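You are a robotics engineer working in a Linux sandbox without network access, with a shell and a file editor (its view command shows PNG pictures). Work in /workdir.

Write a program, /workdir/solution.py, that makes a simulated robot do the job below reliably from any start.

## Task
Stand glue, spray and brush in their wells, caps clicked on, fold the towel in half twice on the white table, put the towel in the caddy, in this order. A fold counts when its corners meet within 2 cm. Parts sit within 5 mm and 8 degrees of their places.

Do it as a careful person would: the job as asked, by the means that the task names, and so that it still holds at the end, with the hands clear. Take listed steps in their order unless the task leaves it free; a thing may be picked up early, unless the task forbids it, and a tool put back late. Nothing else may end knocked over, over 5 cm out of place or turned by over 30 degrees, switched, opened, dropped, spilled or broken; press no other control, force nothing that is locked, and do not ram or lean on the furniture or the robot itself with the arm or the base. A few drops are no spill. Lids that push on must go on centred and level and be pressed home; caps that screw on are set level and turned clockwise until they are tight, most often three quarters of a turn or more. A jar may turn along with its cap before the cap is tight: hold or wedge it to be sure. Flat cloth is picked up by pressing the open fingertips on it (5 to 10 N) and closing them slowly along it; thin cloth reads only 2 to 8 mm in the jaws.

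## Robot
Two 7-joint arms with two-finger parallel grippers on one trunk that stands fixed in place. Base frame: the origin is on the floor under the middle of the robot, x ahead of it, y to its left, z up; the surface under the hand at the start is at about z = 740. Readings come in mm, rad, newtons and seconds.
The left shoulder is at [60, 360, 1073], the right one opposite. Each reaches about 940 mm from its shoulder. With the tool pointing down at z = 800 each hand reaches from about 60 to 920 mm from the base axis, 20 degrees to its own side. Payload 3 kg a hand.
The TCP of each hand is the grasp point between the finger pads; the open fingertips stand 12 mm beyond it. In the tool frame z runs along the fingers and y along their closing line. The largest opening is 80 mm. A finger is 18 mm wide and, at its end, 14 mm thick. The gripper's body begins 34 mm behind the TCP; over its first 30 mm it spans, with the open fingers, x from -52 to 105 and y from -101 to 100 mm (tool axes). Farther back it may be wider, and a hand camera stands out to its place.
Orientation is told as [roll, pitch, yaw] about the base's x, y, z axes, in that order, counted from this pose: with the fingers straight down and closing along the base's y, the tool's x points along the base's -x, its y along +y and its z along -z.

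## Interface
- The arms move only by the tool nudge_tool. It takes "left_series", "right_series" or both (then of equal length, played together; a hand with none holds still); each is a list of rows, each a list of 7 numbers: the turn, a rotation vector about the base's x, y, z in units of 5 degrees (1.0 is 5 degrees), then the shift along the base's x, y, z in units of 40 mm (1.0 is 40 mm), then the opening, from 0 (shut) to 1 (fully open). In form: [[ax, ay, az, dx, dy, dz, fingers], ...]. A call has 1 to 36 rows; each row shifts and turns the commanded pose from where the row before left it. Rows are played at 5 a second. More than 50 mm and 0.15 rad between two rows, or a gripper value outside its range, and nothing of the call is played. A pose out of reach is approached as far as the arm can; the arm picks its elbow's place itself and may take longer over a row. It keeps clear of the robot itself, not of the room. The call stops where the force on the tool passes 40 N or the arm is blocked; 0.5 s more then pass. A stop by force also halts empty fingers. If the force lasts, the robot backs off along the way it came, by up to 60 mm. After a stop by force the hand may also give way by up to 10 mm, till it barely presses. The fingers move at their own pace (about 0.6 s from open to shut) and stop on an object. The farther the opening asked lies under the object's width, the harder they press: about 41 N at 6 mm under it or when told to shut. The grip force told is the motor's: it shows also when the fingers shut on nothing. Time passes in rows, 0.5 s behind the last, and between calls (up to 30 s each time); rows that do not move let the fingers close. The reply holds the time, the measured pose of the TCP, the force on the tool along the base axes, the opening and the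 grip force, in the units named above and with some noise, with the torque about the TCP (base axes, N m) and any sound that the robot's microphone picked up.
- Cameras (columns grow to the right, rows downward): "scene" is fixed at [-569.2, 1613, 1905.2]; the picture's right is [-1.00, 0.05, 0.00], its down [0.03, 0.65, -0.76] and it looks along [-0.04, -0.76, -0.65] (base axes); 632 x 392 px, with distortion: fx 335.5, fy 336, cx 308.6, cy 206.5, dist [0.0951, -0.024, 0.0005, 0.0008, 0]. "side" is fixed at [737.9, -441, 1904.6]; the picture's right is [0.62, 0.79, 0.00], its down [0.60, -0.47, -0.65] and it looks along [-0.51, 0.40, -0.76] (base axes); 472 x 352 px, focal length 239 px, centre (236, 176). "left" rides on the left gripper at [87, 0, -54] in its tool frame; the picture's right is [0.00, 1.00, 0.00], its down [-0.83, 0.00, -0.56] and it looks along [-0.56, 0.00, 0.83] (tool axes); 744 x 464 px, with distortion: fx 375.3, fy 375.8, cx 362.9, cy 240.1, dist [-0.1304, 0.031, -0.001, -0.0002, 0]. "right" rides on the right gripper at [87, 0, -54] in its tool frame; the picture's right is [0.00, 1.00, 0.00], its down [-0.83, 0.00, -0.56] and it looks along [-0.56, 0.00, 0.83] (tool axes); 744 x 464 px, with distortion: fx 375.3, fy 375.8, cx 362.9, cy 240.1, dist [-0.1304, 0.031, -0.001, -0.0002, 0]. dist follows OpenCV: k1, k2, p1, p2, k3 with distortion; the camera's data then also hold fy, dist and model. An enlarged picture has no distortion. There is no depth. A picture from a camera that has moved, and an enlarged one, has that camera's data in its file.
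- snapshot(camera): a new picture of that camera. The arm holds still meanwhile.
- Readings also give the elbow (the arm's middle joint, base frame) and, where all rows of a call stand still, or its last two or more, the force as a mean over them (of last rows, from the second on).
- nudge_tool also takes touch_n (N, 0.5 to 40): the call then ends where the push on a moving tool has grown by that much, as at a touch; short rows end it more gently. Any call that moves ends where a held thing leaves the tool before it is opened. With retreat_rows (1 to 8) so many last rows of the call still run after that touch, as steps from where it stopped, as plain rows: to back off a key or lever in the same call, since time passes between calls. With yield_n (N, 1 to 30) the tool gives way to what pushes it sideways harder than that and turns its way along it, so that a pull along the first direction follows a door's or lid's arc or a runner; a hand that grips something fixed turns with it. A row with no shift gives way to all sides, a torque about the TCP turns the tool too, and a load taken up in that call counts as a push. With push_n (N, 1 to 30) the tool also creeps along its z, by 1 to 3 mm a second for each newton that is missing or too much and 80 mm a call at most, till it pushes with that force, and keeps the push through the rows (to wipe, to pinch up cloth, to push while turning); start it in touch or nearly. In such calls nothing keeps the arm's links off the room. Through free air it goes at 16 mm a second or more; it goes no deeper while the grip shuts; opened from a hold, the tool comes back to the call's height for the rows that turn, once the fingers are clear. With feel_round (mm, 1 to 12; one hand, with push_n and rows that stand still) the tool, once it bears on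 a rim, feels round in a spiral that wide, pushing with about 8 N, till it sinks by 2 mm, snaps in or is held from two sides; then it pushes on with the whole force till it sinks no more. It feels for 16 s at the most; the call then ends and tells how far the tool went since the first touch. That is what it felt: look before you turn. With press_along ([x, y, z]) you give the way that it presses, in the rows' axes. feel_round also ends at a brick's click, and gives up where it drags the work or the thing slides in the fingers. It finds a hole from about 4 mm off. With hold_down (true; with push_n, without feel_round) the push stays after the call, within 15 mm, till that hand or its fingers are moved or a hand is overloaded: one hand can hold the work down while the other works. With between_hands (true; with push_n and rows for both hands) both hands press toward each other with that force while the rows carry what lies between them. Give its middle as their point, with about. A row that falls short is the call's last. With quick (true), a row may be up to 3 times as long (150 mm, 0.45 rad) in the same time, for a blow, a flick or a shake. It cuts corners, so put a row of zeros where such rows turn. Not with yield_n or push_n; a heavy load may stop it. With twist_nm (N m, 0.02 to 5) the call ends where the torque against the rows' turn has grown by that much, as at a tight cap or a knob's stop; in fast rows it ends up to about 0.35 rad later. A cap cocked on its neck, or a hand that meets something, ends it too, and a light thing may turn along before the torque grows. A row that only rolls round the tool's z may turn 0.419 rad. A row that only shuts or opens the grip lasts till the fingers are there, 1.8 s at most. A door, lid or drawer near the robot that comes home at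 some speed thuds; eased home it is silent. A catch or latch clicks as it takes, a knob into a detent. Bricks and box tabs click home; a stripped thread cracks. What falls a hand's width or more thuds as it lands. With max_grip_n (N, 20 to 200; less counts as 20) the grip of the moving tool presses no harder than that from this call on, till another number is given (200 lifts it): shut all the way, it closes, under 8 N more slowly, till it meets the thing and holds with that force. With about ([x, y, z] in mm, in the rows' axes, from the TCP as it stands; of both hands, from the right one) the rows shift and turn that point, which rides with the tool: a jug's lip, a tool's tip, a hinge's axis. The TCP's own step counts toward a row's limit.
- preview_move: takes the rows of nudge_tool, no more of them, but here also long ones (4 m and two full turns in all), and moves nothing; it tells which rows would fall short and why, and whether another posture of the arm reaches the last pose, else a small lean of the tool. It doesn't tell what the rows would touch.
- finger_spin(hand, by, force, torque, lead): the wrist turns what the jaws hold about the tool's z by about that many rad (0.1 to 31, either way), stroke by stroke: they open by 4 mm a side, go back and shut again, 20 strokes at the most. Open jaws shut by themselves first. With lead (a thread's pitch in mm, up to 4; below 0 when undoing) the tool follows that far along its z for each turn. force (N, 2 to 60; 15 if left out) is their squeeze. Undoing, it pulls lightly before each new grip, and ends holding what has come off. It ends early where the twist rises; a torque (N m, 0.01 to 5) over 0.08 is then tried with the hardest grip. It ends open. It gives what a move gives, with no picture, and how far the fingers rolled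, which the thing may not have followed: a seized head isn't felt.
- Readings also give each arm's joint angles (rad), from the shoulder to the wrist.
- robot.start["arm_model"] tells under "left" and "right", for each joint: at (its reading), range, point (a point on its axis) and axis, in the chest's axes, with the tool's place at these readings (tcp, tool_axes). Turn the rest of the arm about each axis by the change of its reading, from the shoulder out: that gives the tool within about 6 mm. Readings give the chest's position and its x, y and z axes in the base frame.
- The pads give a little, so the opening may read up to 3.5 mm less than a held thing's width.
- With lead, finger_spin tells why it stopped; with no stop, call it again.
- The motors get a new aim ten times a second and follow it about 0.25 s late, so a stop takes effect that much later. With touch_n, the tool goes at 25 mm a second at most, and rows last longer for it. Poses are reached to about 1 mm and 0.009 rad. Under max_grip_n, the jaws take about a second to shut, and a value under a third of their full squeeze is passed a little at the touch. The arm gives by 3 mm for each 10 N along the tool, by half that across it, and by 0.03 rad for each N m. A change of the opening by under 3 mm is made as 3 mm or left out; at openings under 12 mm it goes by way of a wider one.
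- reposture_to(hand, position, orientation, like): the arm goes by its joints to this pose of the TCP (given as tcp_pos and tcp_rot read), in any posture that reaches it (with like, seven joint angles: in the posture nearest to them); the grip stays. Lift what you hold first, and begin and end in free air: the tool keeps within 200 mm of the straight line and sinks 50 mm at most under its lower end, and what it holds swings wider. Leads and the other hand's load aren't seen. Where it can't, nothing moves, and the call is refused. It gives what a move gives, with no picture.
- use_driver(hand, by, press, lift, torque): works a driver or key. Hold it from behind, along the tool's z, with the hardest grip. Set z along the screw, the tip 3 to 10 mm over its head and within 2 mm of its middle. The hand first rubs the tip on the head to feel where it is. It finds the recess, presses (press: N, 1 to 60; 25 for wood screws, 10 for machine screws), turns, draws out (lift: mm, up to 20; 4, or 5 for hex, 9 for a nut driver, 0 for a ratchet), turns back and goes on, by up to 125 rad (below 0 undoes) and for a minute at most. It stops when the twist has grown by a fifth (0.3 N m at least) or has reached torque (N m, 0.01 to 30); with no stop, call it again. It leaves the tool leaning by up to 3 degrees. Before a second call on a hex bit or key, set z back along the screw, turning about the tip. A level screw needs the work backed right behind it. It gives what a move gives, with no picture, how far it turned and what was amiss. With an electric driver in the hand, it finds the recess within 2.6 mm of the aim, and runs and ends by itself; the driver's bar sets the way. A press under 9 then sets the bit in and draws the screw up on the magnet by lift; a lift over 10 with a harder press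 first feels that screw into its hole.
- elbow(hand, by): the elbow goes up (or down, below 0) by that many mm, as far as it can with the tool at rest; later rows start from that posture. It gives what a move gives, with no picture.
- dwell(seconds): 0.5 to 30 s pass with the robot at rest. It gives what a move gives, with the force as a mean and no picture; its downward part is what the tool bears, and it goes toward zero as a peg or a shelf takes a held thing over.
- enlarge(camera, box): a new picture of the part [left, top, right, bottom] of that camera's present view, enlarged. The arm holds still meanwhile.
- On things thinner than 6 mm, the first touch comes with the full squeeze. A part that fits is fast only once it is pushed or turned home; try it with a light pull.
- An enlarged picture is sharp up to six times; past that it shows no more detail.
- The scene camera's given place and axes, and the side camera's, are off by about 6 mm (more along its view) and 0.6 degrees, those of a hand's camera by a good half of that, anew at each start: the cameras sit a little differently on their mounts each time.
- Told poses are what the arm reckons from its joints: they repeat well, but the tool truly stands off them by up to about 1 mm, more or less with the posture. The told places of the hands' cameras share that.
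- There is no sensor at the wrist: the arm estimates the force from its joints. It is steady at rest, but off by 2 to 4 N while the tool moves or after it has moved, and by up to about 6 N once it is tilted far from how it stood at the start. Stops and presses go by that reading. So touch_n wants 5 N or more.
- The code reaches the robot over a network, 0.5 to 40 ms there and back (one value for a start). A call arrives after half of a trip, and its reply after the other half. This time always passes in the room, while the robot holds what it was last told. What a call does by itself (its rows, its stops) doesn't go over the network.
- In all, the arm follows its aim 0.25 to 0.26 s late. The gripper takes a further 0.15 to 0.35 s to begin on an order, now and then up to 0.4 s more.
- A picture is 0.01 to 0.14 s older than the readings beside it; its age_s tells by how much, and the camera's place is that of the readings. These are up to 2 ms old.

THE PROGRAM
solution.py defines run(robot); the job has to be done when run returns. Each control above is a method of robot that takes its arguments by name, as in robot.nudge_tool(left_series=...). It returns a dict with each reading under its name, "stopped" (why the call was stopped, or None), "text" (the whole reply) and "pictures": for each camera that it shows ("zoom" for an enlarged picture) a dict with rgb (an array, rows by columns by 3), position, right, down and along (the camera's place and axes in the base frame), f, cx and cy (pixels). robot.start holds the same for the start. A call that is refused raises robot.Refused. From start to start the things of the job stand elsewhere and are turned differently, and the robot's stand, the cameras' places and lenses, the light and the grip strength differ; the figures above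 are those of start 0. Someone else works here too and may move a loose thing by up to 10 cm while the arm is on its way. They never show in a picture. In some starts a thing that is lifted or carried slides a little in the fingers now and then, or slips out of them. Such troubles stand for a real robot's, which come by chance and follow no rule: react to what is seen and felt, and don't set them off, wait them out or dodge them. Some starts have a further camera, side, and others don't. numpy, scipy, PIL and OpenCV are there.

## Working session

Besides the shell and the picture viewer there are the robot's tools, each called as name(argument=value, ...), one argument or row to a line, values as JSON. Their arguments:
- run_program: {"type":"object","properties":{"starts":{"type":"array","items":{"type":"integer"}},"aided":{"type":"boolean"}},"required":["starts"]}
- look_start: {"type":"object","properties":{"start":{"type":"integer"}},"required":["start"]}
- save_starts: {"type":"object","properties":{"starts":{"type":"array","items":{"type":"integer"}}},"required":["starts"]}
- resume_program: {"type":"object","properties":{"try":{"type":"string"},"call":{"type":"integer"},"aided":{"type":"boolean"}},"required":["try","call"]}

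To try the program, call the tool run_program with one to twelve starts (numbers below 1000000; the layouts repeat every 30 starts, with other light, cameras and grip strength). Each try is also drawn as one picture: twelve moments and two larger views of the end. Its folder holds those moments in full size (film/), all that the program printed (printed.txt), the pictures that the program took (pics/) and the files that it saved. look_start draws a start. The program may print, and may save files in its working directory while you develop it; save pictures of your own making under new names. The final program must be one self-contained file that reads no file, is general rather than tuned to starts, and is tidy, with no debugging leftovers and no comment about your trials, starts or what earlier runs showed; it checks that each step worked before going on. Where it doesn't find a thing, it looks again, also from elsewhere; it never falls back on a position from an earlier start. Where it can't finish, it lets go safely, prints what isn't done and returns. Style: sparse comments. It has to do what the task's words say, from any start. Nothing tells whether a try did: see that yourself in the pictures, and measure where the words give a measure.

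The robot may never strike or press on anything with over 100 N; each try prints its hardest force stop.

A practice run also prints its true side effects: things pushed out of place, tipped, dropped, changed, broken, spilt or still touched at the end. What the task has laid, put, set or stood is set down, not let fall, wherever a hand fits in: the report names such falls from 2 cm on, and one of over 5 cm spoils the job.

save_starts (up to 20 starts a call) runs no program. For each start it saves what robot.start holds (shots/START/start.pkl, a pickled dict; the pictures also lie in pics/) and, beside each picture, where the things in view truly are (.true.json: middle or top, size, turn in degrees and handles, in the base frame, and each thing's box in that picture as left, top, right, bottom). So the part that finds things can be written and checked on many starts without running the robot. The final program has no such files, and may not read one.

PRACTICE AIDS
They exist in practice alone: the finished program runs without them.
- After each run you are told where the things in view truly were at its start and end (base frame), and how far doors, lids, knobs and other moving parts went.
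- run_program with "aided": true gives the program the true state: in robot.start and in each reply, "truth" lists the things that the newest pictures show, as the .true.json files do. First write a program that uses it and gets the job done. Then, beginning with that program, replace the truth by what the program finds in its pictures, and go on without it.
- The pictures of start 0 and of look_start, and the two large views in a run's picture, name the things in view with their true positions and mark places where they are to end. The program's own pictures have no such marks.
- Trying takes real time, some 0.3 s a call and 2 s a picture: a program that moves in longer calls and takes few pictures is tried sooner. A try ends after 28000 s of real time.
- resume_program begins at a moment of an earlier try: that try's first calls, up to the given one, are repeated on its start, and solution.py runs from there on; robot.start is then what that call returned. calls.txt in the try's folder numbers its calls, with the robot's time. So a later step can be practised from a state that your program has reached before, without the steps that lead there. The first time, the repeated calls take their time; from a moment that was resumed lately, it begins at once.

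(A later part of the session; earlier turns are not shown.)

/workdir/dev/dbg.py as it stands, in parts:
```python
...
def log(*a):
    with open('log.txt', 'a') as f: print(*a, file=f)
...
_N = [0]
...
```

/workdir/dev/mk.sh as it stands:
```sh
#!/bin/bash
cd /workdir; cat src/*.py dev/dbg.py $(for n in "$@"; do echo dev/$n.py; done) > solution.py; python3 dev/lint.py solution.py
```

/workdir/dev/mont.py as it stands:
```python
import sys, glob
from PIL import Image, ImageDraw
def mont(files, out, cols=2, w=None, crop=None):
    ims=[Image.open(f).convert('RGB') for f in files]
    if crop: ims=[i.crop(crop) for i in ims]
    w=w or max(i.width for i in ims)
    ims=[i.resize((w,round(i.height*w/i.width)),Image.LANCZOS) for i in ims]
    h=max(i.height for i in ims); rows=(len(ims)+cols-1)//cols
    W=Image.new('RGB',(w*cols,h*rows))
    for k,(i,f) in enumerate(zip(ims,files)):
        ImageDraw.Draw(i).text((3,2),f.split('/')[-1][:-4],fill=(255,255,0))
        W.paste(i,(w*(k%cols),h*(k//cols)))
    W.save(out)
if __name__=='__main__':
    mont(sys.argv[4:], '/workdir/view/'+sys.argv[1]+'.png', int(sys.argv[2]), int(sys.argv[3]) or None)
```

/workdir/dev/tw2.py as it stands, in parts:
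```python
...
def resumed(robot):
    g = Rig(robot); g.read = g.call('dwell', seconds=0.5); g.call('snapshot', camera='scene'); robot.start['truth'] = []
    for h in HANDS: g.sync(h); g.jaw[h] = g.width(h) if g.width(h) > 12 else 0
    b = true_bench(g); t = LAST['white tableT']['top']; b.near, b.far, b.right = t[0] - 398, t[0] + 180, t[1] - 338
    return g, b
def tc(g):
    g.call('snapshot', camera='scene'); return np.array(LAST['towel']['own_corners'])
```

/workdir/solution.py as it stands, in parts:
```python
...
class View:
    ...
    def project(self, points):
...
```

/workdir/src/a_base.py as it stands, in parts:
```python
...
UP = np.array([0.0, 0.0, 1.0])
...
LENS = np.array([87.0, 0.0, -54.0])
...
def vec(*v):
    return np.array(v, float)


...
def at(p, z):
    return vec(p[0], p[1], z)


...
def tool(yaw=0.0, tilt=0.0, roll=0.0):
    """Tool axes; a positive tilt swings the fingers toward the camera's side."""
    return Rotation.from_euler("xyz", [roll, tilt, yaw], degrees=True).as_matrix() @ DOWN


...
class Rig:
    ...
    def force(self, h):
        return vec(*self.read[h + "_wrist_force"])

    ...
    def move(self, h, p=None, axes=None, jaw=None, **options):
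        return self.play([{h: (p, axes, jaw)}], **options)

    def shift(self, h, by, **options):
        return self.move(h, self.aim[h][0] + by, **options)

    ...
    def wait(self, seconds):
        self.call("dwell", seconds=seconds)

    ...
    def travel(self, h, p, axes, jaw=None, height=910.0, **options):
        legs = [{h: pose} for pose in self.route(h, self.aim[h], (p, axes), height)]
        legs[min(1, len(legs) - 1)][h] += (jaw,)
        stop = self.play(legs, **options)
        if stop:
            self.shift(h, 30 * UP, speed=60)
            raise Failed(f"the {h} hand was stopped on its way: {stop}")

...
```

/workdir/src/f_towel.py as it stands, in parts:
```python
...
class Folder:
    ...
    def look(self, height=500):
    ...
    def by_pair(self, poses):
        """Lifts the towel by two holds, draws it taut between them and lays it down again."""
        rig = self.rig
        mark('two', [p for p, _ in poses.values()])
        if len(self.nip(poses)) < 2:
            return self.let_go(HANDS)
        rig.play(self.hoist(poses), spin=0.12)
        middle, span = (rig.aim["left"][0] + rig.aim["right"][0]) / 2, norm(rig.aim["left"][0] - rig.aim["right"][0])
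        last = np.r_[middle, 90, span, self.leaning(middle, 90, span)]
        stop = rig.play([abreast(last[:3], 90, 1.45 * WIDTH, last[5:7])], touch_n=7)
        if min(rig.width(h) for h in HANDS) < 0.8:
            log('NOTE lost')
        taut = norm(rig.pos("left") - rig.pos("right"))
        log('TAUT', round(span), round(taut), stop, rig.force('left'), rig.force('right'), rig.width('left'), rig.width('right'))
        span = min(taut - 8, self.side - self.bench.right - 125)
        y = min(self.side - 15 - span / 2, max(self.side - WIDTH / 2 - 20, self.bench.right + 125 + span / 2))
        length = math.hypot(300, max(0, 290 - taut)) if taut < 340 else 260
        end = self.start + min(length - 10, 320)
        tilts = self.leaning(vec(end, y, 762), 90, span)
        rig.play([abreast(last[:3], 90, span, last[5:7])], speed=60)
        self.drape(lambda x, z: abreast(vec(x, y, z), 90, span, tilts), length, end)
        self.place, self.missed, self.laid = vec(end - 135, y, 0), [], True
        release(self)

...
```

run_program(
  starts=[0,1,2,5,9,19],
  aided=true,
)

```text
start 0: the program ran to its end; ended at 378 s after 240 calls; force stops 0; side effects: none; picture: runs/037_start0/film.png
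truly, at the start (base frame, mm): glue stick middle [535.0, 191.0, 786.0], turned 7.0 degrees; bed spray middle [413.0, 177.0, 792.0], turned 7.0 degrees; nozzle brush middle [487.0, 67.0, 752.0], turned 97.0 degrees; glue cap middle [421.0, 117.0, 757.0], turned 7.0 degrees; spray cap middle [542.0, 132.0, 760.0], turned 7.0 degrees; towel middle [480.0, -156.0, 765.0], its own corners [[434.0, -187.0, 760.0], [498.0, -250.0, 758.0], [407.0, -207.0, 741.0], [508.0, -67.0, 741.0]], 18% lying open; white table top [646.0, -183.0, 740.0], turned -90.0 degrees; caddy top [480.0, 129.0, 744.0], turned 7.0 degrees; caddy middle [476.0, 159.0, 756.0], turned 7.0 degrees; box leaflet middle [935.0, 157.0, 873.0], turned -90.0 degrees; fan carrier middle [636.0, 639.0, 764.0], turned 0.0 degrees
truly, at the end (base frame, mm): glue stick middle [535.0, 191.0, 786.0], turned 7.0 degrees; bed spray middle [413.0, 177.0, 792.0], turned 7.0 degrees; nozzle brush middle [487.0, 67.0, 752.0], turned 97.0 degrees; glue cap middle [421.0, 117.0, 757.0], turned 7.0 degrees; spray cap middle [542.0, 132.0, 760.0], turned 7.0 degrees; towel middle [566.0, -187.0, 742.0], its own corners [[658.0, -350.0, 743.0], [432.0, -328.0, 746.0], [461.0, -20.0, 741.0], [654.0, -59.0, 743.0]], 83% lying open; white table top [646.0, -183.0, 740.0], turned -90.0 degrees; caddy top [480.0, 129.0, 744.0], turned 7.0 degrees; caddy middle [476.0, 159.0, 756.0], turned 7.0 degrees

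start 1: the program ran to its end; ended at 376 s after 240 calls; force stops 0; side effects: none; picture: runs/037_start1/film.png
truly, at the start (base frame, mm): glue stick middle [380.0, 237.0, 786.0], turned 127.0 degrees; bed spray middle [453.0, 139.0, 792.0], turned 127.0 degrees; nozzle brush middle [512.0, 257.0, 752.0], turned -143.0 degrees; glue cap middle [501.0, 175.0, 757.0], turned 127.0 degrees; spray cap middle [428.0, 273.0, 760.0], turned 127.0 degrees; towel middle [453.0, -236.0, 766.0], its own corners [[401.0, -241.0, 749.0], [463.0, -329.0, 748.0], [393.0, -293.0, 767.0], [478.0, -121.0, 741.0]], 20% lying open; white table top [646.0, -233.0, 740.0], turned -90.0 degrees; caddy top [461.0, 220.0, 744.0], turned 127.0 degrees; fan carrier middle [636.0, 589.0, 764.0], turned 0.0 degrees; caddy middle [437.0, 202.0, 756.0], turned 127.0 degrees
truly, at the end (base frame, mm): glue stick middle [380.0, 237.0, 786.0], turned 127.0 degrees; bed spray middle [453.0, 139.0, 792.0], turned 127.0 degrees; nozzle brush middle [512.0, 257.0, 752.0], turned -143.0 degrees; glue cap middle [501.0, 175.0, 757.0], turned 127.0 degrees; spray cap middle [428.0, 273.0, 760.0], turned 127.0 degrees; towel middle [539.0, -250.0, 742.0], its own corners [[383.0, -93.0, 741.0], [381.0, -406.0, 742.0], [682.0, -411.0, 756.0], [683.0, -94.0, 757.0]], 99% lying open; white table top [646.0, -233.0, 740.0], turned -90.0 degrees; caddy top [461.0, 220.0, 744.0], turned 127.0 degrees; caddy middle [437.0, 202.0, 756.0], turned 127.0 degrees; fan carrier middle [636.0, 589.0, 764.0], turned 0.0 degrees

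start 2: the program ran to its end; ended at 366 s after 226 calls; force stops 0; side effects: none; picture: runs/037_start2/film.png
truly, at the start (base frame, mm): glue stick middle [455.0, 82.0, 786.0], turned -133.0 degrees; bed spray middle [538.0, 171.0, 792.0], turned -133.0 degrees; nozzle brush middle [412.0, 208.0, 752.0], turned -43.0 degrees; glue cap middle [495.0, 212.0, 757.0], turned -133.0 degrees; spray cap middle [411.0, 123.0, 760.0], turned -133.0 degrees; towel middle [454.0, -276.0, 763.0], its own corners [[396.0, -277.0, 752.0], [459.0, -368.0, 749.0], [410.0, -301.0, 795.0], [470.0, -143.0, 741.0]], 25% lying open; white table top [646.0, -333.0, 740.0], turned -90.0 degrees; caddy top [457.0, 165.0, 744.0], turned -133.0 degrees; caddy middle [479.0, 144.0, 756.0], turned -133.0 degrees; fan carrier middle [636.0, 489.0, 764.0], turned 0.0 degrees; winder leaflet middle [935.0, -443.0, 873.0], turned -90.0 degrees; box leaflet middle [935.0, 7.0, 873.0], turned -90.0 degrees
truly, at the end (base frame, mm): glue stick middle [455.0, 82.0, 786.0], turned -133.0 degrees; bed spray middle [538.0, 171.0, 792.0], turned -133.0 degrees; nozzle brush middle [412.0, 208.0, 752.0], turned -43.0 degrees; glue cap middle [495.0, 212.0, 757.0], turned -133.0 degrees; spray cap middle [411.0, 123.0, 760.0], turned -133.0 degrees; towel middle [536.0, -315.0, 742.0], its own corners [[678.0, -161.0, 759.0], [384.0, -159.0, 741.0], [378.0, -471.0, 741.0], [694.0, -473.0, 741.0]], 99% lying open; white table top [646.0, -333.0, 740.0], turned -90.0 degrees; caddy top [457.0, 165.0, 744.0], turned -133.0 degrees; caddy middle [479.0, 144.0, 756.0], turned -133.0 degrees; fan carrier middle [636.0, 489.0, 764.0], turned 0.0 degrees

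start 5: the program ran to its end; ended at 347 s after 239 calls; force stops 0; side effects: none; picture: runs/037_start5/film.png
truly, at the start (base frame, mm): glue stick middle [456.0, 385.0, 786.0], turned 141.0 degrees; bed spray middle [551.0, 309.0, 792.0], turned 141.0 degrees; nozzle brush middle [578.0, 438.0, 752.0], turned -129.0 degrees; glue cap middle [589.0, 356.0, 757.0], turned 141.0 degrees; spray cap middle [493.0, 432.0, 760.0], turned 141.0 degrees; towel middle [531.0, -126.0, 766.0], its own corners [[486.0, -145.0, 741.0], [560.0, -223.0, 745.0], [467.0, -179.0, 744.0], [519.0, -8.0, 741.0]], 19% lying open; white table top [696.0, -183.0, 740.0], turned -90.0 degrees; caddy top [539.0, 390.0, 744.0], turned 141.0 degrees; caddy middle [520.0, 366.0, 756.0], turned 141.0 degrees; fan carrier middle [686.0, 639.0, 764.0], turned 0.0 degrees
truly, at the end (base frame, mm): glue stick middle [456.0, 385.0, 786.0], turned 141.0 degrees; bed spray middle [551.0, 309.0, 792.0], turned 141.0 degrees; nozzle brush middle [578.0, 438.0, 752.0], turned -129.0 degrees; glue cap middle [589.0, 356.0, 757.0], turned 141.0 degrees; spray cap middle [493.0, 432.0, 760.0], turned 141.0 degrees; towel middle [539.0, -105.0, 742.0], its own corners [[382.0, 52.0, 741.0], [381.0, -264.0, 741.0], [690.0, -263.0, 755.0], [690.0, 53.0, 754.0]], 100% lying open; white table top [696.0, -183.0, 740.0], turned -90.0 degrees; caddy top [539.0, 390.0, 744.0], turned 141.0 degrees; caddy middle [520.0, 366.0, 756.0], turned 141.0 degrees

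start 9: the program ran to its end; ended at 357 s after 240 calls; force stops 0; side effects: none; picture: runs/037_start9/film.png
truly, at the start (base frame, mm): glue stick middle [428.0, 334.0, 786.0], turned 85.0 degrees; bed spray middle [416.0, 213.0, 792.0], turned 85.0 degrees; nozzle brush middle [539.0, 261.0, 752.0], turned 175.0 degrees; glue cap middle [476.0, 207.0, 757.0], turned 85.0 degrees; spray cap middle [488.0, 329.0, 760.0], turned 85.0 degrees; towel middle [431.0, -160.0, 764.0], its own corners [[383.0, -165.0, 742.0], [428.0, -270.0, 750.0], [426.0, -155.0, 794.0], [471.0, -30.0, 741.0]], 25% lying open; white table top [646.0, -183.0, 740.0], turned -90.0 degrees; caddy top [477.0, 267.0, 744.0], turned 85.0 degrees; caddy middle [447.0, 270.0, 756.0], turned 85.0 degrees; fan carrier middle [636.0, 639.0, 764.0], turned 0.0 degrees; winder leaflet middle [935.0, -293.0, 873.0], turned -90.0 degrees; box leaflet middle [935.0, 157.0, 873.0], turned -90.0 degrees
truly, at the end (base frame, mm): glue stick middle [428.0, 334.0, 786.0], turned 85.0 degrees; bed spray middle [416.0, 213.0, 792.0], turned 85.0 degrees; nozzle brush middle [539.0, 261.0, 752.0], turned 175.0 degrees; glue cap middle [476.0, 207.0, 757.0], turned 85.0 degrees; spray cap middle [488.0, 329.0, 760.0], turned 85.0 degrees; towel middle [560.0, -115.0, 742.0], its own corners [[442.0, -271.0, 741.0], [692.0, -258.0, 755.0], [700.0, 39.0, 755.0], [436.0, 36.0, 741.0]], 90% lying open; white table top [646.0, -183.0, 740.0], turned -90.0 degrees; caddy top [477.0, 267.0, 744.0], turned 85.0 degrees; caddy middle [447.0, 270.0, 756.0], turned 85.0 degrees

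start 19: the program ran to its end; ended at 362 s after 239 calls; force stops 0; side effects: none; picture: runs/037_start19/film.png
truly, at the start (base frame, mm): glue stick middle [444.0, 283.0, 786.0], turned 163.0 degrees; bed spray middle [561.0, 248.0, 792.0], turned 163.0 degrees; nozzle brush middle [538.0, 378.0, 752.0], turned -107.0 degrees; glue cap middle [578.0, 305.0, 757.0], turned 163.0 degrees; spray cap middle [462.0, 340.0, 760.0], turned 163.0 degrees; towel middle [439.0, -152.0, 771.0], its own corners [[402.0, -170.0, 741.0], [477.0, -245.0, 746.0], [393.0, -159.0, 780.0], [476.0, -50.0, 741.0]], 18% lying open; white table top [646.0, -233.0, 740.0], turned -90.0 degrees; caddy top [520.0, 318.0, 744.0], turned 163.0 degrees; caddy middle [511.0, 289.0, 756.0], turned 163.0 degrees; fan carrier middle [636.0, 589.0, 764.0], turned 0.0 degrees; box leaflet middle [935.0, 107.0, 873.0], turned -90.0 degrees
truly, at the end (base frame, mm): glue stick middle [444.0, 283.0, 786.0], turned 163.0 degrees; bed spray middle [561.0, 248.0, 792.0], turned 163.0 degrees; nozzle brush middle [538.0, 378.0, 752.0], turned -107.0 degrees; glue cap middle [578.0, 305.0, 757.0], turned 163.0 degrees; spray cap middle [462.0, 340.0, 760.0], turned 163.0 degrees; towel middle [570.0, -169.0, 742.0], its own corners [[445.0, -325.0, 741.0], [676.0, -318.0, 750.0], [677.0, -15.0, 750.0], [447.0, -22.0, 741.0]], 86% lying open; white table top [646.0, -233.0, 740.0], turned -90.0 degrees; caddy top [520.0, 318.0, 744.0], turned 163.0 degrees; caddy middle [511.0, 289.0, 756.0], turned 163.0 degrees; fan carrier middle [636.0, 589.0, 764.0], turned 0.0 degrees
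```

```bash
cd /workdir; cat runs/037_*/log.txt | grep "^REL" | sort -k2,2n -s | sed 's/\.0//g'; grep -c FAILED runs/037_*/log.txt | tr '\n' ' '; for d in runs/037_*; do echo $d $(grep SHEET $d/log.txt | awk '{print $4}'); done
```

```text
REL 0 left 2.5 [[-15, 10, 3], [-16, 9, 3], [-13, 13, 5]]
REL 0 right 2.8 [[-4, 17, 1], [-13, 14, 7], [-7, 16, 6]]
REL 0 left 2.8 [[-14, -9, 2], [-24, -11, 3], [-8, 3, 3]]
REL 0 right 3.1 [[-1, -14, 9], [-6, -6, 3], [-3, -4, 4]]
REL 0 left 2.7 [[-0, 5, 22], [2, 11, 31], [-9, 15, 24]]
REL 0 right 2.7 [[0, 16, 8], [-14, 17, 10], [-16, 16, 8]]
REL 0 right 2.3 [[-0, 23, 0], [-6, 3, 1], [9, 5, 1]]
REL 0 left 2.3 [[-1, 17, 7], [-2, 11, 25], [25, 15, 14]]
REL 0 right 2.3 [[-0, 13, 18], [3, -1, 34], [29, 17, 16]]
REL 0 right 2.6 [[-18, 14, 7], [-17, 14, 33], [17, 22, 32]]
REL 0 left 2.2 [[-1, 5, 7], [-3, 1, 26], [17, 6, 12]]
REL 0 right 2.6 [[-1, 20, 7], [-0, 18, 26], [22, 21, 16]]
REL 0 left 3.1 [[-13, 23, 1], [-24, 24, 1], [-16, 22, 1]]
REL 0 right 2.5 [[-0, 15, 26], [10, -5, 15], [33, 0, 9]]
REL 0 left 2.3 [[-1, 21, 8], [1, 18, 26], [19, 22, 16]]
REL 0 right 2.5 [[-0, 17, 7], [-4, 14, 20], [16, 18, 17]]
REL 0 right 2.3 [[-1, 18, 11], [12, 20, 16], [16, 20, 16]]
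REL 0 left 3.2 [[0, 10, 8], [-1, 11, 4], [6, 15, 10]]
REL 0 right 2.5 [[-0, 2, 7], [4, 4, 3], [2, 10, 3]]
REL 1 left 12 [[-1, 18, 9], [-5, 17, 9], [9, 20, 12]]
REL 1 right 2.2 [[-12, 7, 3], [-10, 6, 4], [-10, 6, 4]]
REL 1 left 2.5 [[-0, 17, 16], [18, 18, 17], [18, 18, 17]]
REL 1 right 2.5 [[-1, 23, 20], [20, 22, 17], [25, 23, 16]]
REL 1 left 1.6 [[-0, 6, 27], [10, 6, 39], [28, 20, 1]]
REL 1 right 2.3 [[-1, 22, 18], [21, 23, 17], [27, 24, 15]]
REL 1 left 2.5 [[-1, 18, 20], [4, 12, 16], [21, 17, 15]]
REL 1 right 2.3 [[-0, 21, 19], [21, 20, 17], [21, 20, 17]]
REL 1 left 2.2 [[-1, -3, 20], [8, -4, 38], [35, 15, 3]]
REL 1 left 2.6 [[-2, 15, 15], [16, 19, 19], [16, 19, 19]]
REL 1 right 1.9 [[-1, 13, 41], [20, 12, 30], [31, 17, 1]]
REL 1 left 2.3 [[-0, 14, 15], [14, 20, 18], [29, 21, 13]]
REL 1 left 2.3 [[-2, 20, 19], [18, 22, 16], [18, 22, 16]]
REL 1 right 2.5 [[-1, 17, 18], [21, 18, 16], [21, 18, 16]]
REL 1 left 2.3 [[-1, 21, 18], [19, 21, 18], [26, 21, 15]]
REL 1 right 2.5 [[0, -5, 16], [-4, -17, 7], [62, 1, 13]]
REL 1 left 3.5 [[0, 9, 26], [8, 20, 4], [8, 20, 4]]
REL 1 right 3 [[1, -2, 27], [6, 3, 3], [6, 3, 3]]
REL 2 right 2 [[1, -6, 52], [42, -28, 1], [42, -28, 1]]
REL 2 left 2.8 [[5, 6, 18], [6, 2, 3], [6, 2, 3]]
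REL 2 right 12.3 [[4, 9, 28], [2, -0, 3], [2, -0, 3]]
REL 2 left 2.9 [[0, -8, 65], [17, -2, 48], [23, -10, 43]]
REL 2 right 11 [[-5, -8, 45], [28, -42, 20], [28, -42, 20]]
REL 2 left 1.9 [[0, 18, 45], [-27, 14, 12], [-27, 14, 12]]
REL 2 right 2.7 [[-0, 20, 31], [-12, 23, 7], [-12, 23, 7]]
REL 2 left 2 [[0, 14, 45], [33, 11, 1], [33, 11, 1]]
REL 2 right 2.2 [[-0, 14, 50], [12, -8, 39], [48, 17, 10]]
REL 2 left 10.6 [[-4, 15, 32], [4, 13, 8], [5, 13, 9]]
REL 2 right 2.3 [[0, 8, 33], [4, 13, 17], [3, 12, 17]]
REL 2 left 1.9 [[-0, 7, 46], [12, 1, 33], [11, 1, 33]]
REL 2 left 2.5 [[-0, 21, 36], [35, 22, 13], [35, 22, 13]]
REL 2 right 2.3 [[-0, 18, 29], [26, 16, 18], [26, 16, 18]]
REL 2 left 2.3 [[-0, 21, 31], [29, 22, 15], [29, 22, 15]]
REL 2 right 2.3 [[-0, 18, 29], [34, 18, 12], [34, 18, 12]]
REL 2 left 2.5 [[-1, 17, 29], [23, 19, 17], [23, 19, 17]]
REL 2 right 11.3 [[-4, 12, 31], [50, 11, 10], [50, 11, 10]]
REL 2 left 3.7 [[-0, 7, 30], [4, 11, 10], [4, 11, 10]]
REL 2 right 2.5 [[-1, 4, 30], [8, 15, 3], [8, 15, 3]]
REL 3 left 2.5 [[-6, 29, 19], [16, 24, 33], [37, 28, 1]]
REL 3 right 2.5 [[1, 12, 7], [-1, 4, 26], [24, 12, 17]]
REL 3 left 3.1 [[0, 4, 8], [-3, 9, 18], [34, 11, 9]]
REL 3 right 2.8 [[-9, 5, 3], [-16, 7, 3], [10, 13, 5]]
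REL 3 left 2.5 [[0, 16, 7], [1, 10, 28], [25, 16, 16]]
REL 3 right 1.9 [[1, 29, 23], [14, 30, 6], [15, 30, 1]]
REL 3 left 2.7 [[-0, 16, 6], [-2, 11, 23], [26, 16, 14]]
REL 3 right 2.5 [[-1, 23, 8], [-5, 20, 20], [23, 23, 16]]
REL 3 left 2.3 [[-1, 7, 5], [-6, -7, 29], [23, 10, 17]]
REL 3 right 2.3 [[-1, 20, 7], [-4, 13, 28], [24, 20, 16]]
REL 3 left 3.2 [[-0, 1, 19], [10, 1, 6], [16, 3, 3]]
REL 3 right 13.3 [[6, 18, 9], [7, 14, 3], [26, 14, 5]]
REL 3 left 2.6 [[-1, 18, 5], [-2, -7, 1], [9, -6, 1]]
REL 3 left 2.6 [[-1, 12, 3], [-9, 9, 22], [26, 17, 11]]
REL 3 right 1.9 [[1, -7, 39], [17, 4, 36], [45, 9, 1]]
REL 3 left 2.3 [[-2, 17, 8], [-4, 17, 17], [22, 19, 14]]
REL 3 right 2.5 [[-0, 18, 10], [-2, 15, 23], [23, 19, 15]]
REL 3 left 2.5 [[-2, 21, 8], [-3, 20, 18], [22, 21, 15]]
REL 3 right 2.5 [[0, 17, 7], [-2, 13, 22], [23, 16, 16]]
REL 3 left 2.3 [[-1, 20, 8], [-6, 6, 17], [24, 12, 15]]
REL 3 right 3 [[1, -8, 16], [6, -12, 4], [24, -6, 16]]
REL 3 left 3.5 [[-0, 7, 17], [2, 17, 3], [37, 19, 15]]
REL 3 right 3 [[0, 1, 17], [6, 1, 7], [30, 3, 15]]
REL 4 left 2 [[1, 17, 31], [15, -14, 47], [60, 16, 6]]
REL 4 right 2.5 [[2, 18, 28], [13, 11, 28], [34, 18, 9]]
REL 4 left 2.5 [[-14, 8, 3], [-17, 2, 3], [-11, 4, 3]]
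REL 4 right 3.1 [[0, 1, 25], [5, 12, 6], [17, 14, 8]]
REL 4 left 1.9 [[0, 21, 33], [9, 10, 32], [30, 18, 1]]
REL 4 right 2.5 [[-6, 26, 22], [37, 28, 6], [37, 28, 4]]
REL 4 left 1.9 [[0, 18, 31], [11, 14, 23], [20, 17, 1]]
REL 4 right 2.7 [[-0, 20, 20], [33, 20, 11], [33, 20, 11]]
REL 4 left 2.3 [[-2, 19, 21], [27, 17, 14], [29, 17, 13]]
REL 4 right 2.3 [[-1, 13, 28], [-3, -10, 35], [32, 20, 16]]
REL 4 left 2.5 [[-0, 3, 19], [-5, 11, 4], [14, 14, 10]]
REL 4 right 3.1 [[0, 1, 19], [-7, 5, 3], [13, 11, 10]]
REL 4 left 2.2 [[-1, 5, 18], [-3, 1, 27], [19, 9, 12]]
REL 4 right 2.6 [[-1, 19, 20], [31, 21, 10], [32, 21, 9]]
REL 4 left 2.5 [[-1, 20, 20], [25, 21, 15], [26, 21, 15]]
REL 4 right 2.3 [[0, 18, 20], [28, 19, 15], [28, 19, 15]]
REL 4 left 2.5 [[-1, 22, 22], [26, 21, 15], [28, 22, 14]]
REL 4 right 2.3 [[0, 16, 20], [27, 17, 15], [27, 17, 15]]
REL 4 left 11 [[3, 4, 33], [-8, 7, 4], [26, 14, 8]]
REL 4 right 2.8 [[0, 1, 19], [0, 13, 3], [12, 12, 3]]
REL 5 left 13.2 [[1, 14, 14], [-17, 10, 3], [-16, 10, 3]]
REL 5 right 2.5 [[-3, 8, 20], [-10, 10, 9], [6, 12, 13]]
REL 5 left 3.1 [[-2, 5, 23], [-1, 10, 7], [-1, 11, 8]]
REL 5 right 2.8 [[-2, -0, 21], [1, 2, 8], [4, 2, 5]]
REL 5 left 2.7 [[-3, 17, 15], [-7, 13, 4], [-9, 8, 3]]
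REL 5 right 2.5 [[-4, 22, 18], [-11, 20, 17], [21, 24, 16]]
REL 5 left 2.5 [[-3, 18, 17], [-11, 9, 22], [-10, 9, 21]]
REL 5 right 2.5 [[-5, 20, 17], [-11, 13, 21], [19, 21, 16]]
REL 5 left 2.3 [[-5, 10, 16], [3, -21, 35], [6, -11, 36]]
REL 5 right 2.3 [[-4, 18, 19], [-11, -0, 26], [24, 15, 16]]
REL 5 left 2.6 [[-4, 13, 11], [-13, 6, 26], [-13, 4, 25]]
REL 5 right 1.9 [[3, 12, 39], [17, 12, 32], [25, 16, 20]]
REL 5 left 2.3 [[-5, 20, 18], [-7, 17, 20], [19, 21, 16]]
REL 5 right 2.3 [[-4, 18, 18], [-9, 11, 24], [19, 18, 16]]
REL 5 left 2.1 [[-14, 14, 10], [-0, 26, 5], [-0, 26, 5]]
REL 5 right 1.8 [[6, 15, 44], [67, -77, 26], [68, -76, 26]]
REL 5 left 2.3 [[-17, 22, 7], [-8, 20, 6], [2, 22, 6]]
REL 5 right 3 [[-2, -0, 20], [4, -2, 13], [12, 1, 3]]
runs/037_start0/log.txt:0 runs/037_start1/log.txt:0 runs/037_start19/log.txt:0 runs/037_start2/log.txt:0 runs/037_start5/log.txt:0 runs/037_start9/log.txt:0 runs/037_start0 0.18 0.44 0.98 0.93 0.82 0.81 0.84 0.70 0.81 0.82 0.81 0.82
runs/037_start1 0.19 0.62 0.69 0.99 0.99 0.98 0.88 0.98 0.90 0.99 1.00 0.98
runs/037_start19 0.18 0.42 0.98 0.99 0.99 0.99 0.99 0.98 0.95 0.80 0.82 0.84
runs/037_start2 0.24 0.43 0.37 0.47 0.59 0.79 0.84 0.97 0.99 0.99 0.99 0.99
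runs/037_start5 0.18 0.54 0.82 0.98 0.99 0.99 0.98 0.97 0.98 1.00 0.99 0.99
runs/037_start9 0.24 0.47 0.95 0.97 0.96 0.89 0.83 0.84 0.81 0.83 0.82 0.90
```

```bash
cd /workdir; python3 dev/mont.py a 6 300 runs/037_start9/top_*.jpg runs/037_start19/top_*.jpg; grep "NIP" runs/037_start19/log.txt
```

```text
NIP {'l': 4.3, 'r': 9.7} [(3.2, 10.3), (7.7, 23.4)]
NIP {'l': 7.8, 'r': 4.4} [(1.6, 40.6), (2.3, 40.9)]
NIP {'l': 4.6, 'r': 8.9} [(2.0, 40.7), (2.2, 41.3)]
NIP {'l': 4.6, 'r': 9.3} [(2.3, 41.4), (2.3, 40.9)]
NIP {'l': 3.5, 'r': 8.7} [(2.3, 40.9), (2.5, 41.4)]
NIP {'l': 4.6, 'r': 4.9} [(2.3, 40.6), (2.3, 40.9)]
NIP {'l': 5.6, 'r': 7.7} [(2.3, 40.5), (2.3, 40.8)]
NIP {'l': 6.8, 'r': 3.3} [(2.5, 41.6), (2.3, 40.8)]
NIP {'l': 5.1, 'r': 1.8} [(10.6, 40.6), (2.5, 40.4)]
NIP {'l': 6.2, 'r': 3.0} [(3.2, 41.1), (13.3, 40.6)]
NIP {'l': 3.9, 'r': 4.0} [(2.5, 40.8), (3.1, 41.2)]
```

View /workdir/view/a.png

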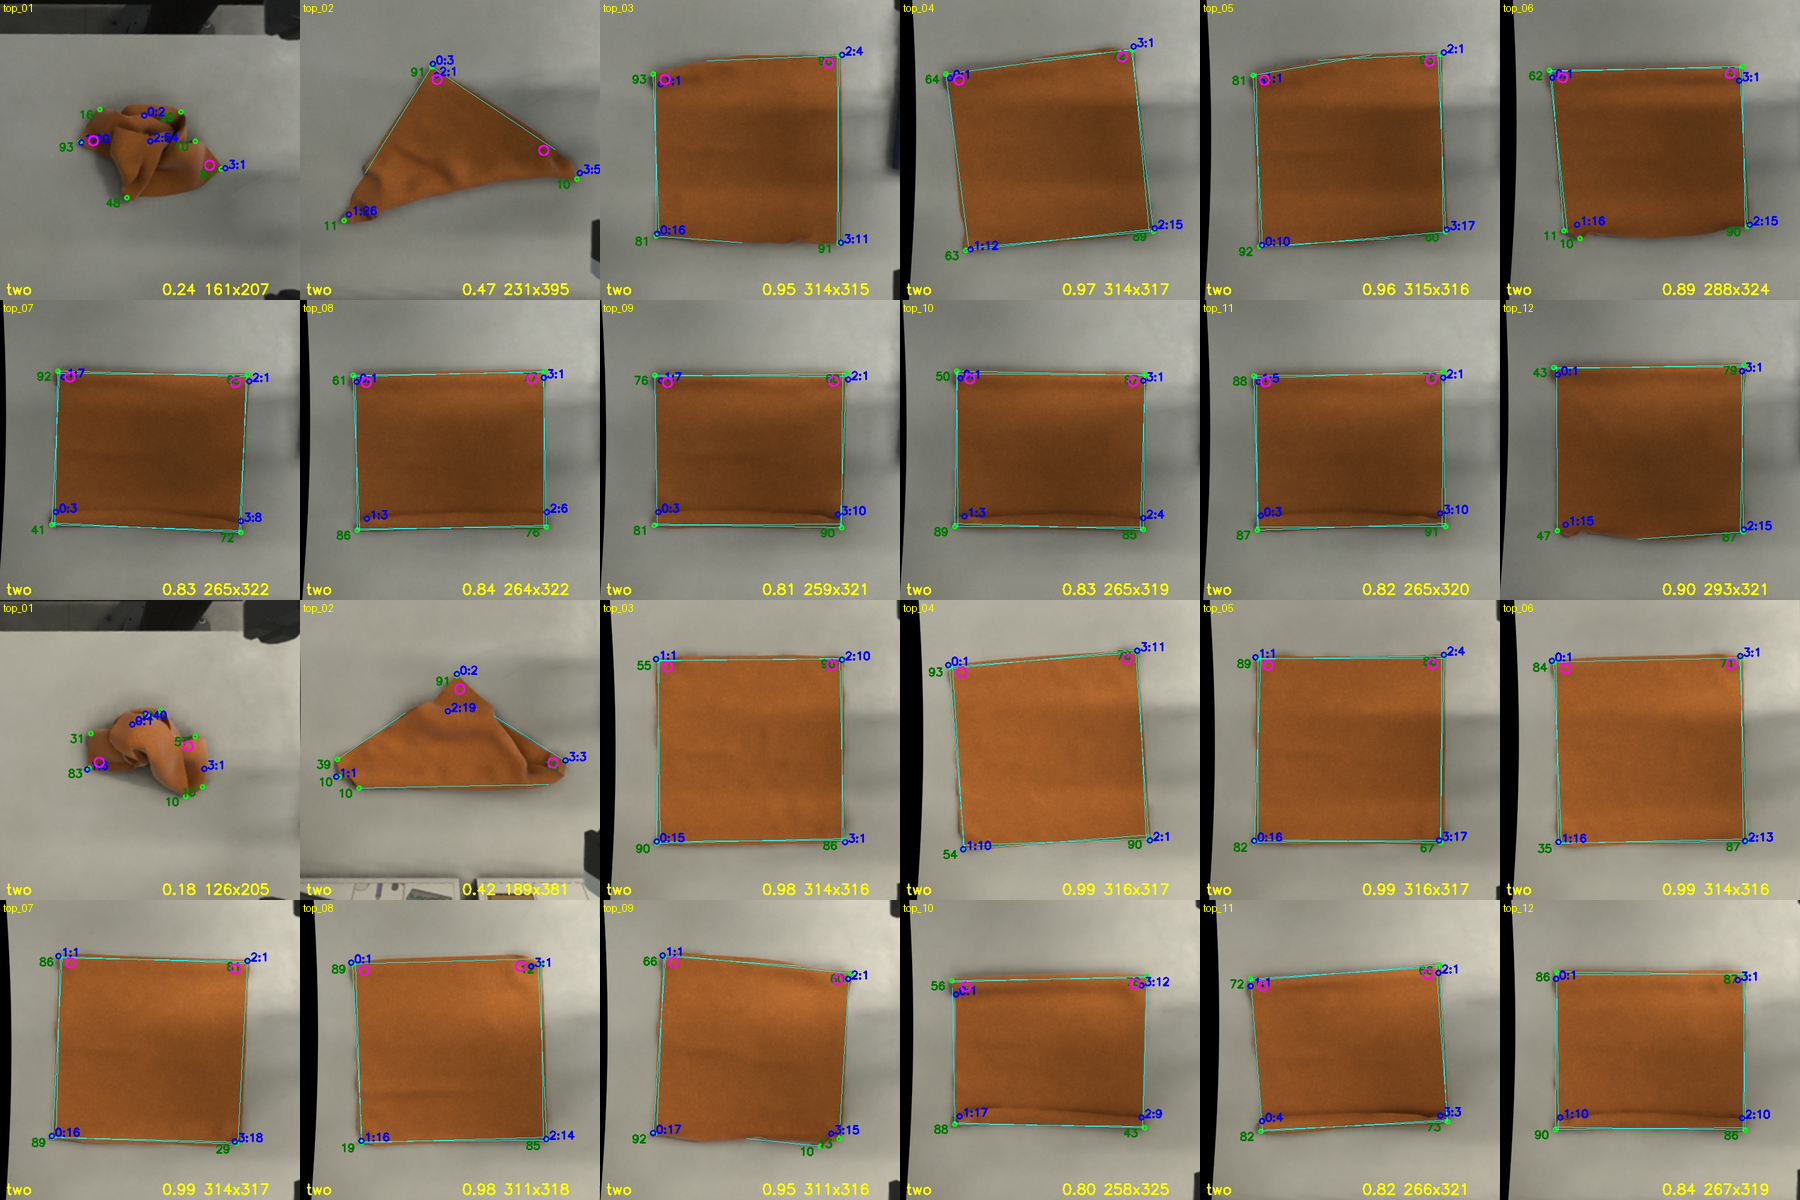

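```bash
cd /workdir; grep -n "SHEET" -B2 runs/037_start19/log.txt | grep "^[0-9]*-#" | cut -c1-80 | sed -n 3,7p; grep -n "snapshot" runs/037_start19/calls.txt | sed -n 1,40p | cut -c1-100 | grep right
cat > dev/e28.py <<'E'
def close(g, h, p, yaw, tilt, dist, note, size=110):
    R = tool(yaw, tilt); q = p - dist * R @ vec(-0.45, 0, 0.89) - R @ LENS
    g.travel(h, q, R, 80, height=860); v = g.look(h); u = v.project(p).astype(int)
    im = v.rgb[max(u[1] - size, 0):u[1] + size // 2, max(u[0] - size, 0):u[0] + size]
    cv2.imwrite('pic_%03d_%s.png' % (_N[0], note), cv2.resize(im, None, fx=2.5, fy=2.5, interpolation=cv2.INTER_CUBIC)[..., ::-1])
def run(robot):
    g, b = resumed(robot); c = tc(g); log('C', c)
    far = c[np.argsort(-c[:, 0])[:2]]
    p = far[np.argmin(far[:, 1])]
    for yaw, tilt in ((0, -25), (90, -25), (180, -20), (45, 10)): close(g, 'right', at(p, 745), yaw, tilt, 175, 'c%d' % yaw, 90)
E
bash dev/mk.sh tw2 e28
```

```text
64-#47 snapshot w0.8 {'camera': 'right'}
93-#67 snapshot w0.6 {'camera': 'right'}
122-#87 snapshot w1.0 {'camera': 'right'}
151-#107 snapshot w0.7 {'camera': 'right'}
181-#128 snapshot w0.8 {'camera': 'right'}
UNDEFINED release in by_pair
```

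```bash
cd /workdir; sed -n 108,116p runs/037_start19/calls.txt | cut -c1-150; sed -i 's/^        release(self)$/        X.get("release", lambda f: f.let_go(HANDS))(self)/' src/f_towel.py; echo "X = {'z': 760}" >> dev/tw2.py; bash dev/mk.sh tw2 e28
```

```text
108 169.0 s snapshot
109 172.1 s nudge_tool
110 174.8 s nudge_tool
111 175.9 s dwell
112 175.9 s snapshot
113 176.3 s preview_move
114 179.3 s nudge_tool
115 182.4 s nudge_tool
116 183.8 s nudge_tool
```

resume_program(
  try="037_start19",
  call=112,
  aided=true,
)

```text
start 19: the program ran to its end; ended at 197 s after 15 calls; force stops 0; side effects: none; picture: runs/038_start19/film.png
truly, at the start (base frame, mm): glue stick middle [444.0, 283.0, 786.0], turned 163.0 degrees; bed spray middle [561.0, 248.0, 792.0], turned 163.0 degrees; nozzle brush middle [538.0, 378.0, 752.0], turned -107.0 degrees; glue cap middle [578.0, 305.0, 757.0], turned 163.0 degrees; spray cap middle [462.0, 340.0, 760.0], turned 163.0 degrees; towel middle [439.0, -152.0, 771.0], its own corners [[402.0, -170.0, 741.0], [477.0, -245.0, 746.0], [393.0, -159.0, 780.0], [476.0, -50.0, 741.0]], 18% lying open; white table top [646.0, -233.0, 740.0], turned -90.0 degrees; caddy top [520.0, 318.0, 744.0], turned 163.0 degrees; caddy middle [511.0, 289.0, 756.0], turned 163.0 degrees; fan carrier middle [636.0, 589.0, 764.0], turned 0.0 degrees; box leaflet middle [935.0, 107.0, 873.0], turned -90.0 degrees
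truly, at the end (base frame, mm): glue stick middle [444.0, 283.0, 786.0], turned 163.0 degrees; bed spray middle [561.0, 248.0, 792.0], turned 163.0 degrees; nozzle brush middle [538.0, 378.0, 752.0], turned -107.0 degrees; glue cap middle [578.0, 305.0, 757.0], turned 163.0 degrees; spray cap middle [462.0, 340.0, 760.0], turned 163.0 degrees; towel middle [542.0, -172.0, 741.0], its own corners [[392.0, -335.0, 741.0], [694.0, -324.0, 756.0], [692.0, -13.0, 753.0], [384.0, -21.0, 741.0]], 99% lying open; white table top [646.0, -233.0, 740.0], turned -90.0 degrees; caddy top [520.0, 318.0, 744.0], turned 163.0 degrees; winder leaflet middle [935.0, -343.0, 873.0], turned -90.0 degrees; caddy middle [511.0, 289.0, 756.0], turned 163.0 degrees; teal t-shirt middle [750.0, -702.0, 775.0], its own corners (two of the hem, then the upper outer ends) [[774.0, -762.0, 741.0], [727.0, -712.0, 741.0], [760.0, -595.0, 741.0], [789.0, -678.0, 741.0]], the middle of its top edge [772.0, -686.0, 816.0], 17% lying open; fan carrier middle [636.0, 589.0, 764.0], turned 0.0 degrees
```

```bash
cd /workdir; grep -A4 "^C" runs/038_start19/log.txt; python3 dev/mont.py a 2 600 runs/038_start19/pic_*.png
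```

```text
C [[ 392. -335.  741.]
 [ 694. -324.  756.]
 [ 692.  -13.  753.]
 [ 384.  -21.  741.]]
#4 nudge_tool w2.0 t180.8 | R [658.0, -324.7, 841.0] r[0, -25, 0] F[-0.2, -2.3, -2.5] w79.9 g0
```

View /workdir/view/a.png

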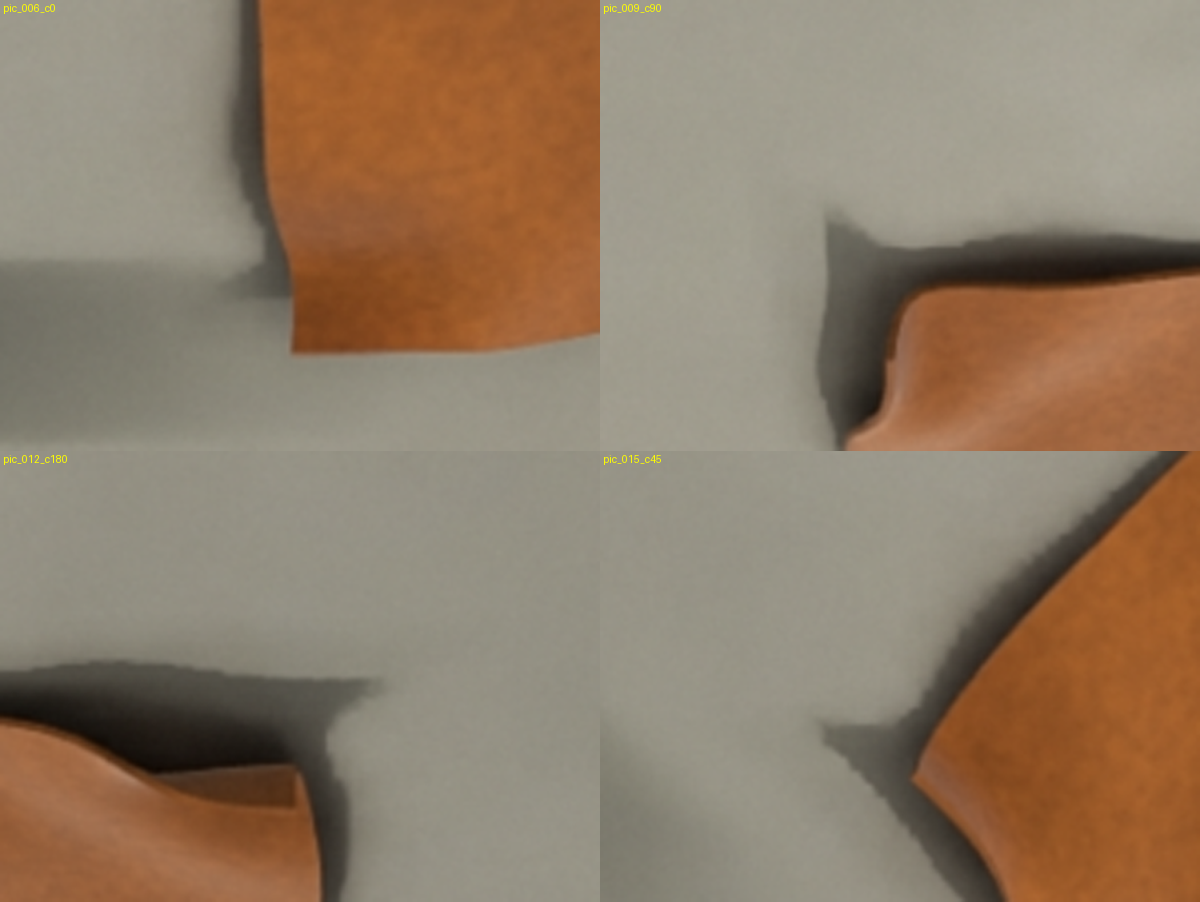

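```bash
cd /workdir; cat > dev/e28.py <<'E'
def run(robot):
    g, b = resumed(robot); c = tc(g); h = 'right'
    def rep(n): c = tc(g); log('C', n, (c - (0, 0, 740)).astype(int).tolist()); return c
    far = c[np.argsort(-c[:, 0])[:2]]; p = far[np.argmin(far[:, 1])]; rep('start')
    for off, z in (((-12, 12), 757), ((-22, 22), 753), ((-5, 5), 753)):
        q = at(p[:2] + off, 790); g.travel(h, q, tool(90), 0, height=800)
        g.move(h, at(q, z + 6), speed=40); g.move(h, at(q, z), speed=20); rep('down %s %s' % (off, g.force(h)))
        g.move(h, q, speed=40); rep('up')
    g.wait(10); rep('later')
    h = 'left'; p = far[np.argmax(far[:, 1])]
    g.travel('right', vec(500, -450, 950), tool(90))
    q = at(p[:2] + (-50, -15), 790); g.travel(h, q, tool(-90), 0, height=860)
    g.move(h, at(q, 757), speed=40); g.move(h, at(q + (70, 10, 0), 756), speed=40); rep('swept'); g.shift(h, 40 * UP); rep('up')
E
bash dev/mk.sh tw2 e28
```

```text
(no output)
```

resume_program(
  try="037_start19",
  call=112,
  aided=true,
)

```text
start 19: the program ran to its end; ended at 215 s after 31 calls; force stops 0; side effects: none; picture: runs/039_start19/film.png
truly, at the start (base frame, mm): glue stick middle [444.0, 283.0, 786.0], turned 163.0 degrees; bed spray middle [561.0, 248.0, 792.0], turned 163.0 degrees; nozzle brush middle [538.0, 378.0, 752.0], turned -107.0 degrees; glue cap middle [578.0, 305.0, 757.0], turned 163.0 degrees; spray cap middle [462.0, 340.0, 760.0], turned 163.0 degrees; towel middle [439.0, -152.0, 771.0], its own corners [[402.0, -170.0, 741.0], [477.0, -245.0, 746.0], [393.0, -159.0, 780.0], [476.0, -50.0, 741.0]], 18% lying open; white table top [646.0, -233.0, 740.0], turned -90.0 degrees; caddy top [520.0, 318.0, 744.0], turned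 163.0 degrees; caddy middle [511.0, 289.0, 756.0], turned 163.0 degrees; fan carrier middle [636.0, 589.0, 764.0], turned 0.0 degrees; box leaflet middle [935.0, 107.0, 873.0], turned -90.0 degrees
truly, at the end (base frame, mm): glue stick middle [444.0, 283.0, 786.0], turned 163.0 degrees; bed spray middle [561.0, 248.0, 792.0], turned 163.0 degrees; nozzle brush middle [538.0, 378.0, 752.0], turned -107.0 degrees; glue cap middle [578.0, 305.0, 757.0], turned 163.0 degrees; spray cap middle [462.0, 340.0, 760.0], turned 163.0 degrees; towel middle [542.0, -172.0, 741.0], its own corners [[392.0, -335.0, 741.0], [702.0, -325.0, 748.0], [695.0, -13.0, 749.0], [384.0, -21.0, 741.0]], 100% lying open; white table top [646.0, -233.0, 740.0], turned -90.0 degrees; caddy top [520.0, 318.0, 744.0], turned 163.0 degrees; box leaflet middle [935.0, 107.0, 873.0], turned -90.0 degrees; folded teal t-shirt middle [461.0, -691.0, 771.0], turned -89.0 degrees; folded teal t-shirt middle [469.0, -687.0, 750.0], turned -91.0 degrees; caddy middle [511.0, 289.0, 756.0], turned 163.0 degrees; winder leaflet middle [935.0, -343.0, 873.0], turned -90.0 degrees; teal t-shirt middle [750.0, -702.0, 775.0], its own corners (two of the hem, then the upper outer ends) [[774.0, -762.0, 741.0], [727.0, -712.0, 741.0], [760.0, -595.0, 741.0], [789.0, -678.0, 741.0]], the middle of its top edge [772.0, -686.0, 816.0], 17% lying open
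```

```bash
cd /workdir; grep "^C" runs/039_start19/log.txt
```

```text
C start [[392, -335, 1], [694, -324, 16], [692, -13, 13], [384, -21, 1]]
C down (-12, 12) [-1.1 -2.6  1.3] [[392, -335, 1], [702, -326, 7], [692, -13, 12], [384, -21, 1]]
C up [[392, -335, 1], [699, -325, 12], [692, -13, 12], [384, -21, 1]]
C down (-22, 22) [0.9 0.1 1.9] [[392, -335, 1], [702, -325, 11], [692, -13, 12], [384, -21, 1]]
C up [[392, -335, 1], [700, -325, 12], [692, -13, 12], [384, -21, 1]]
C down (-5, 5) [-2.5 -0.2  2.6] [[392, -335, 1], [704, -326, 1], [692, -13, 12], [384, -21, 1]]
C up [[392, -335, 1], [702, -325, 8], [692, -13, 12], [384, -21, 1]]
C later [[392, -335, 1], [702, -325, 8], [692, -13, 12], [384, -21, 1]]
C swept [[392, -335, 1], [702, -325, 8], [697, -13, 3], [384, -21, 1]]
C up [[392, -335, 1], [702, -325, 8], [695, -13, 9], [384, -21, 1]]
```

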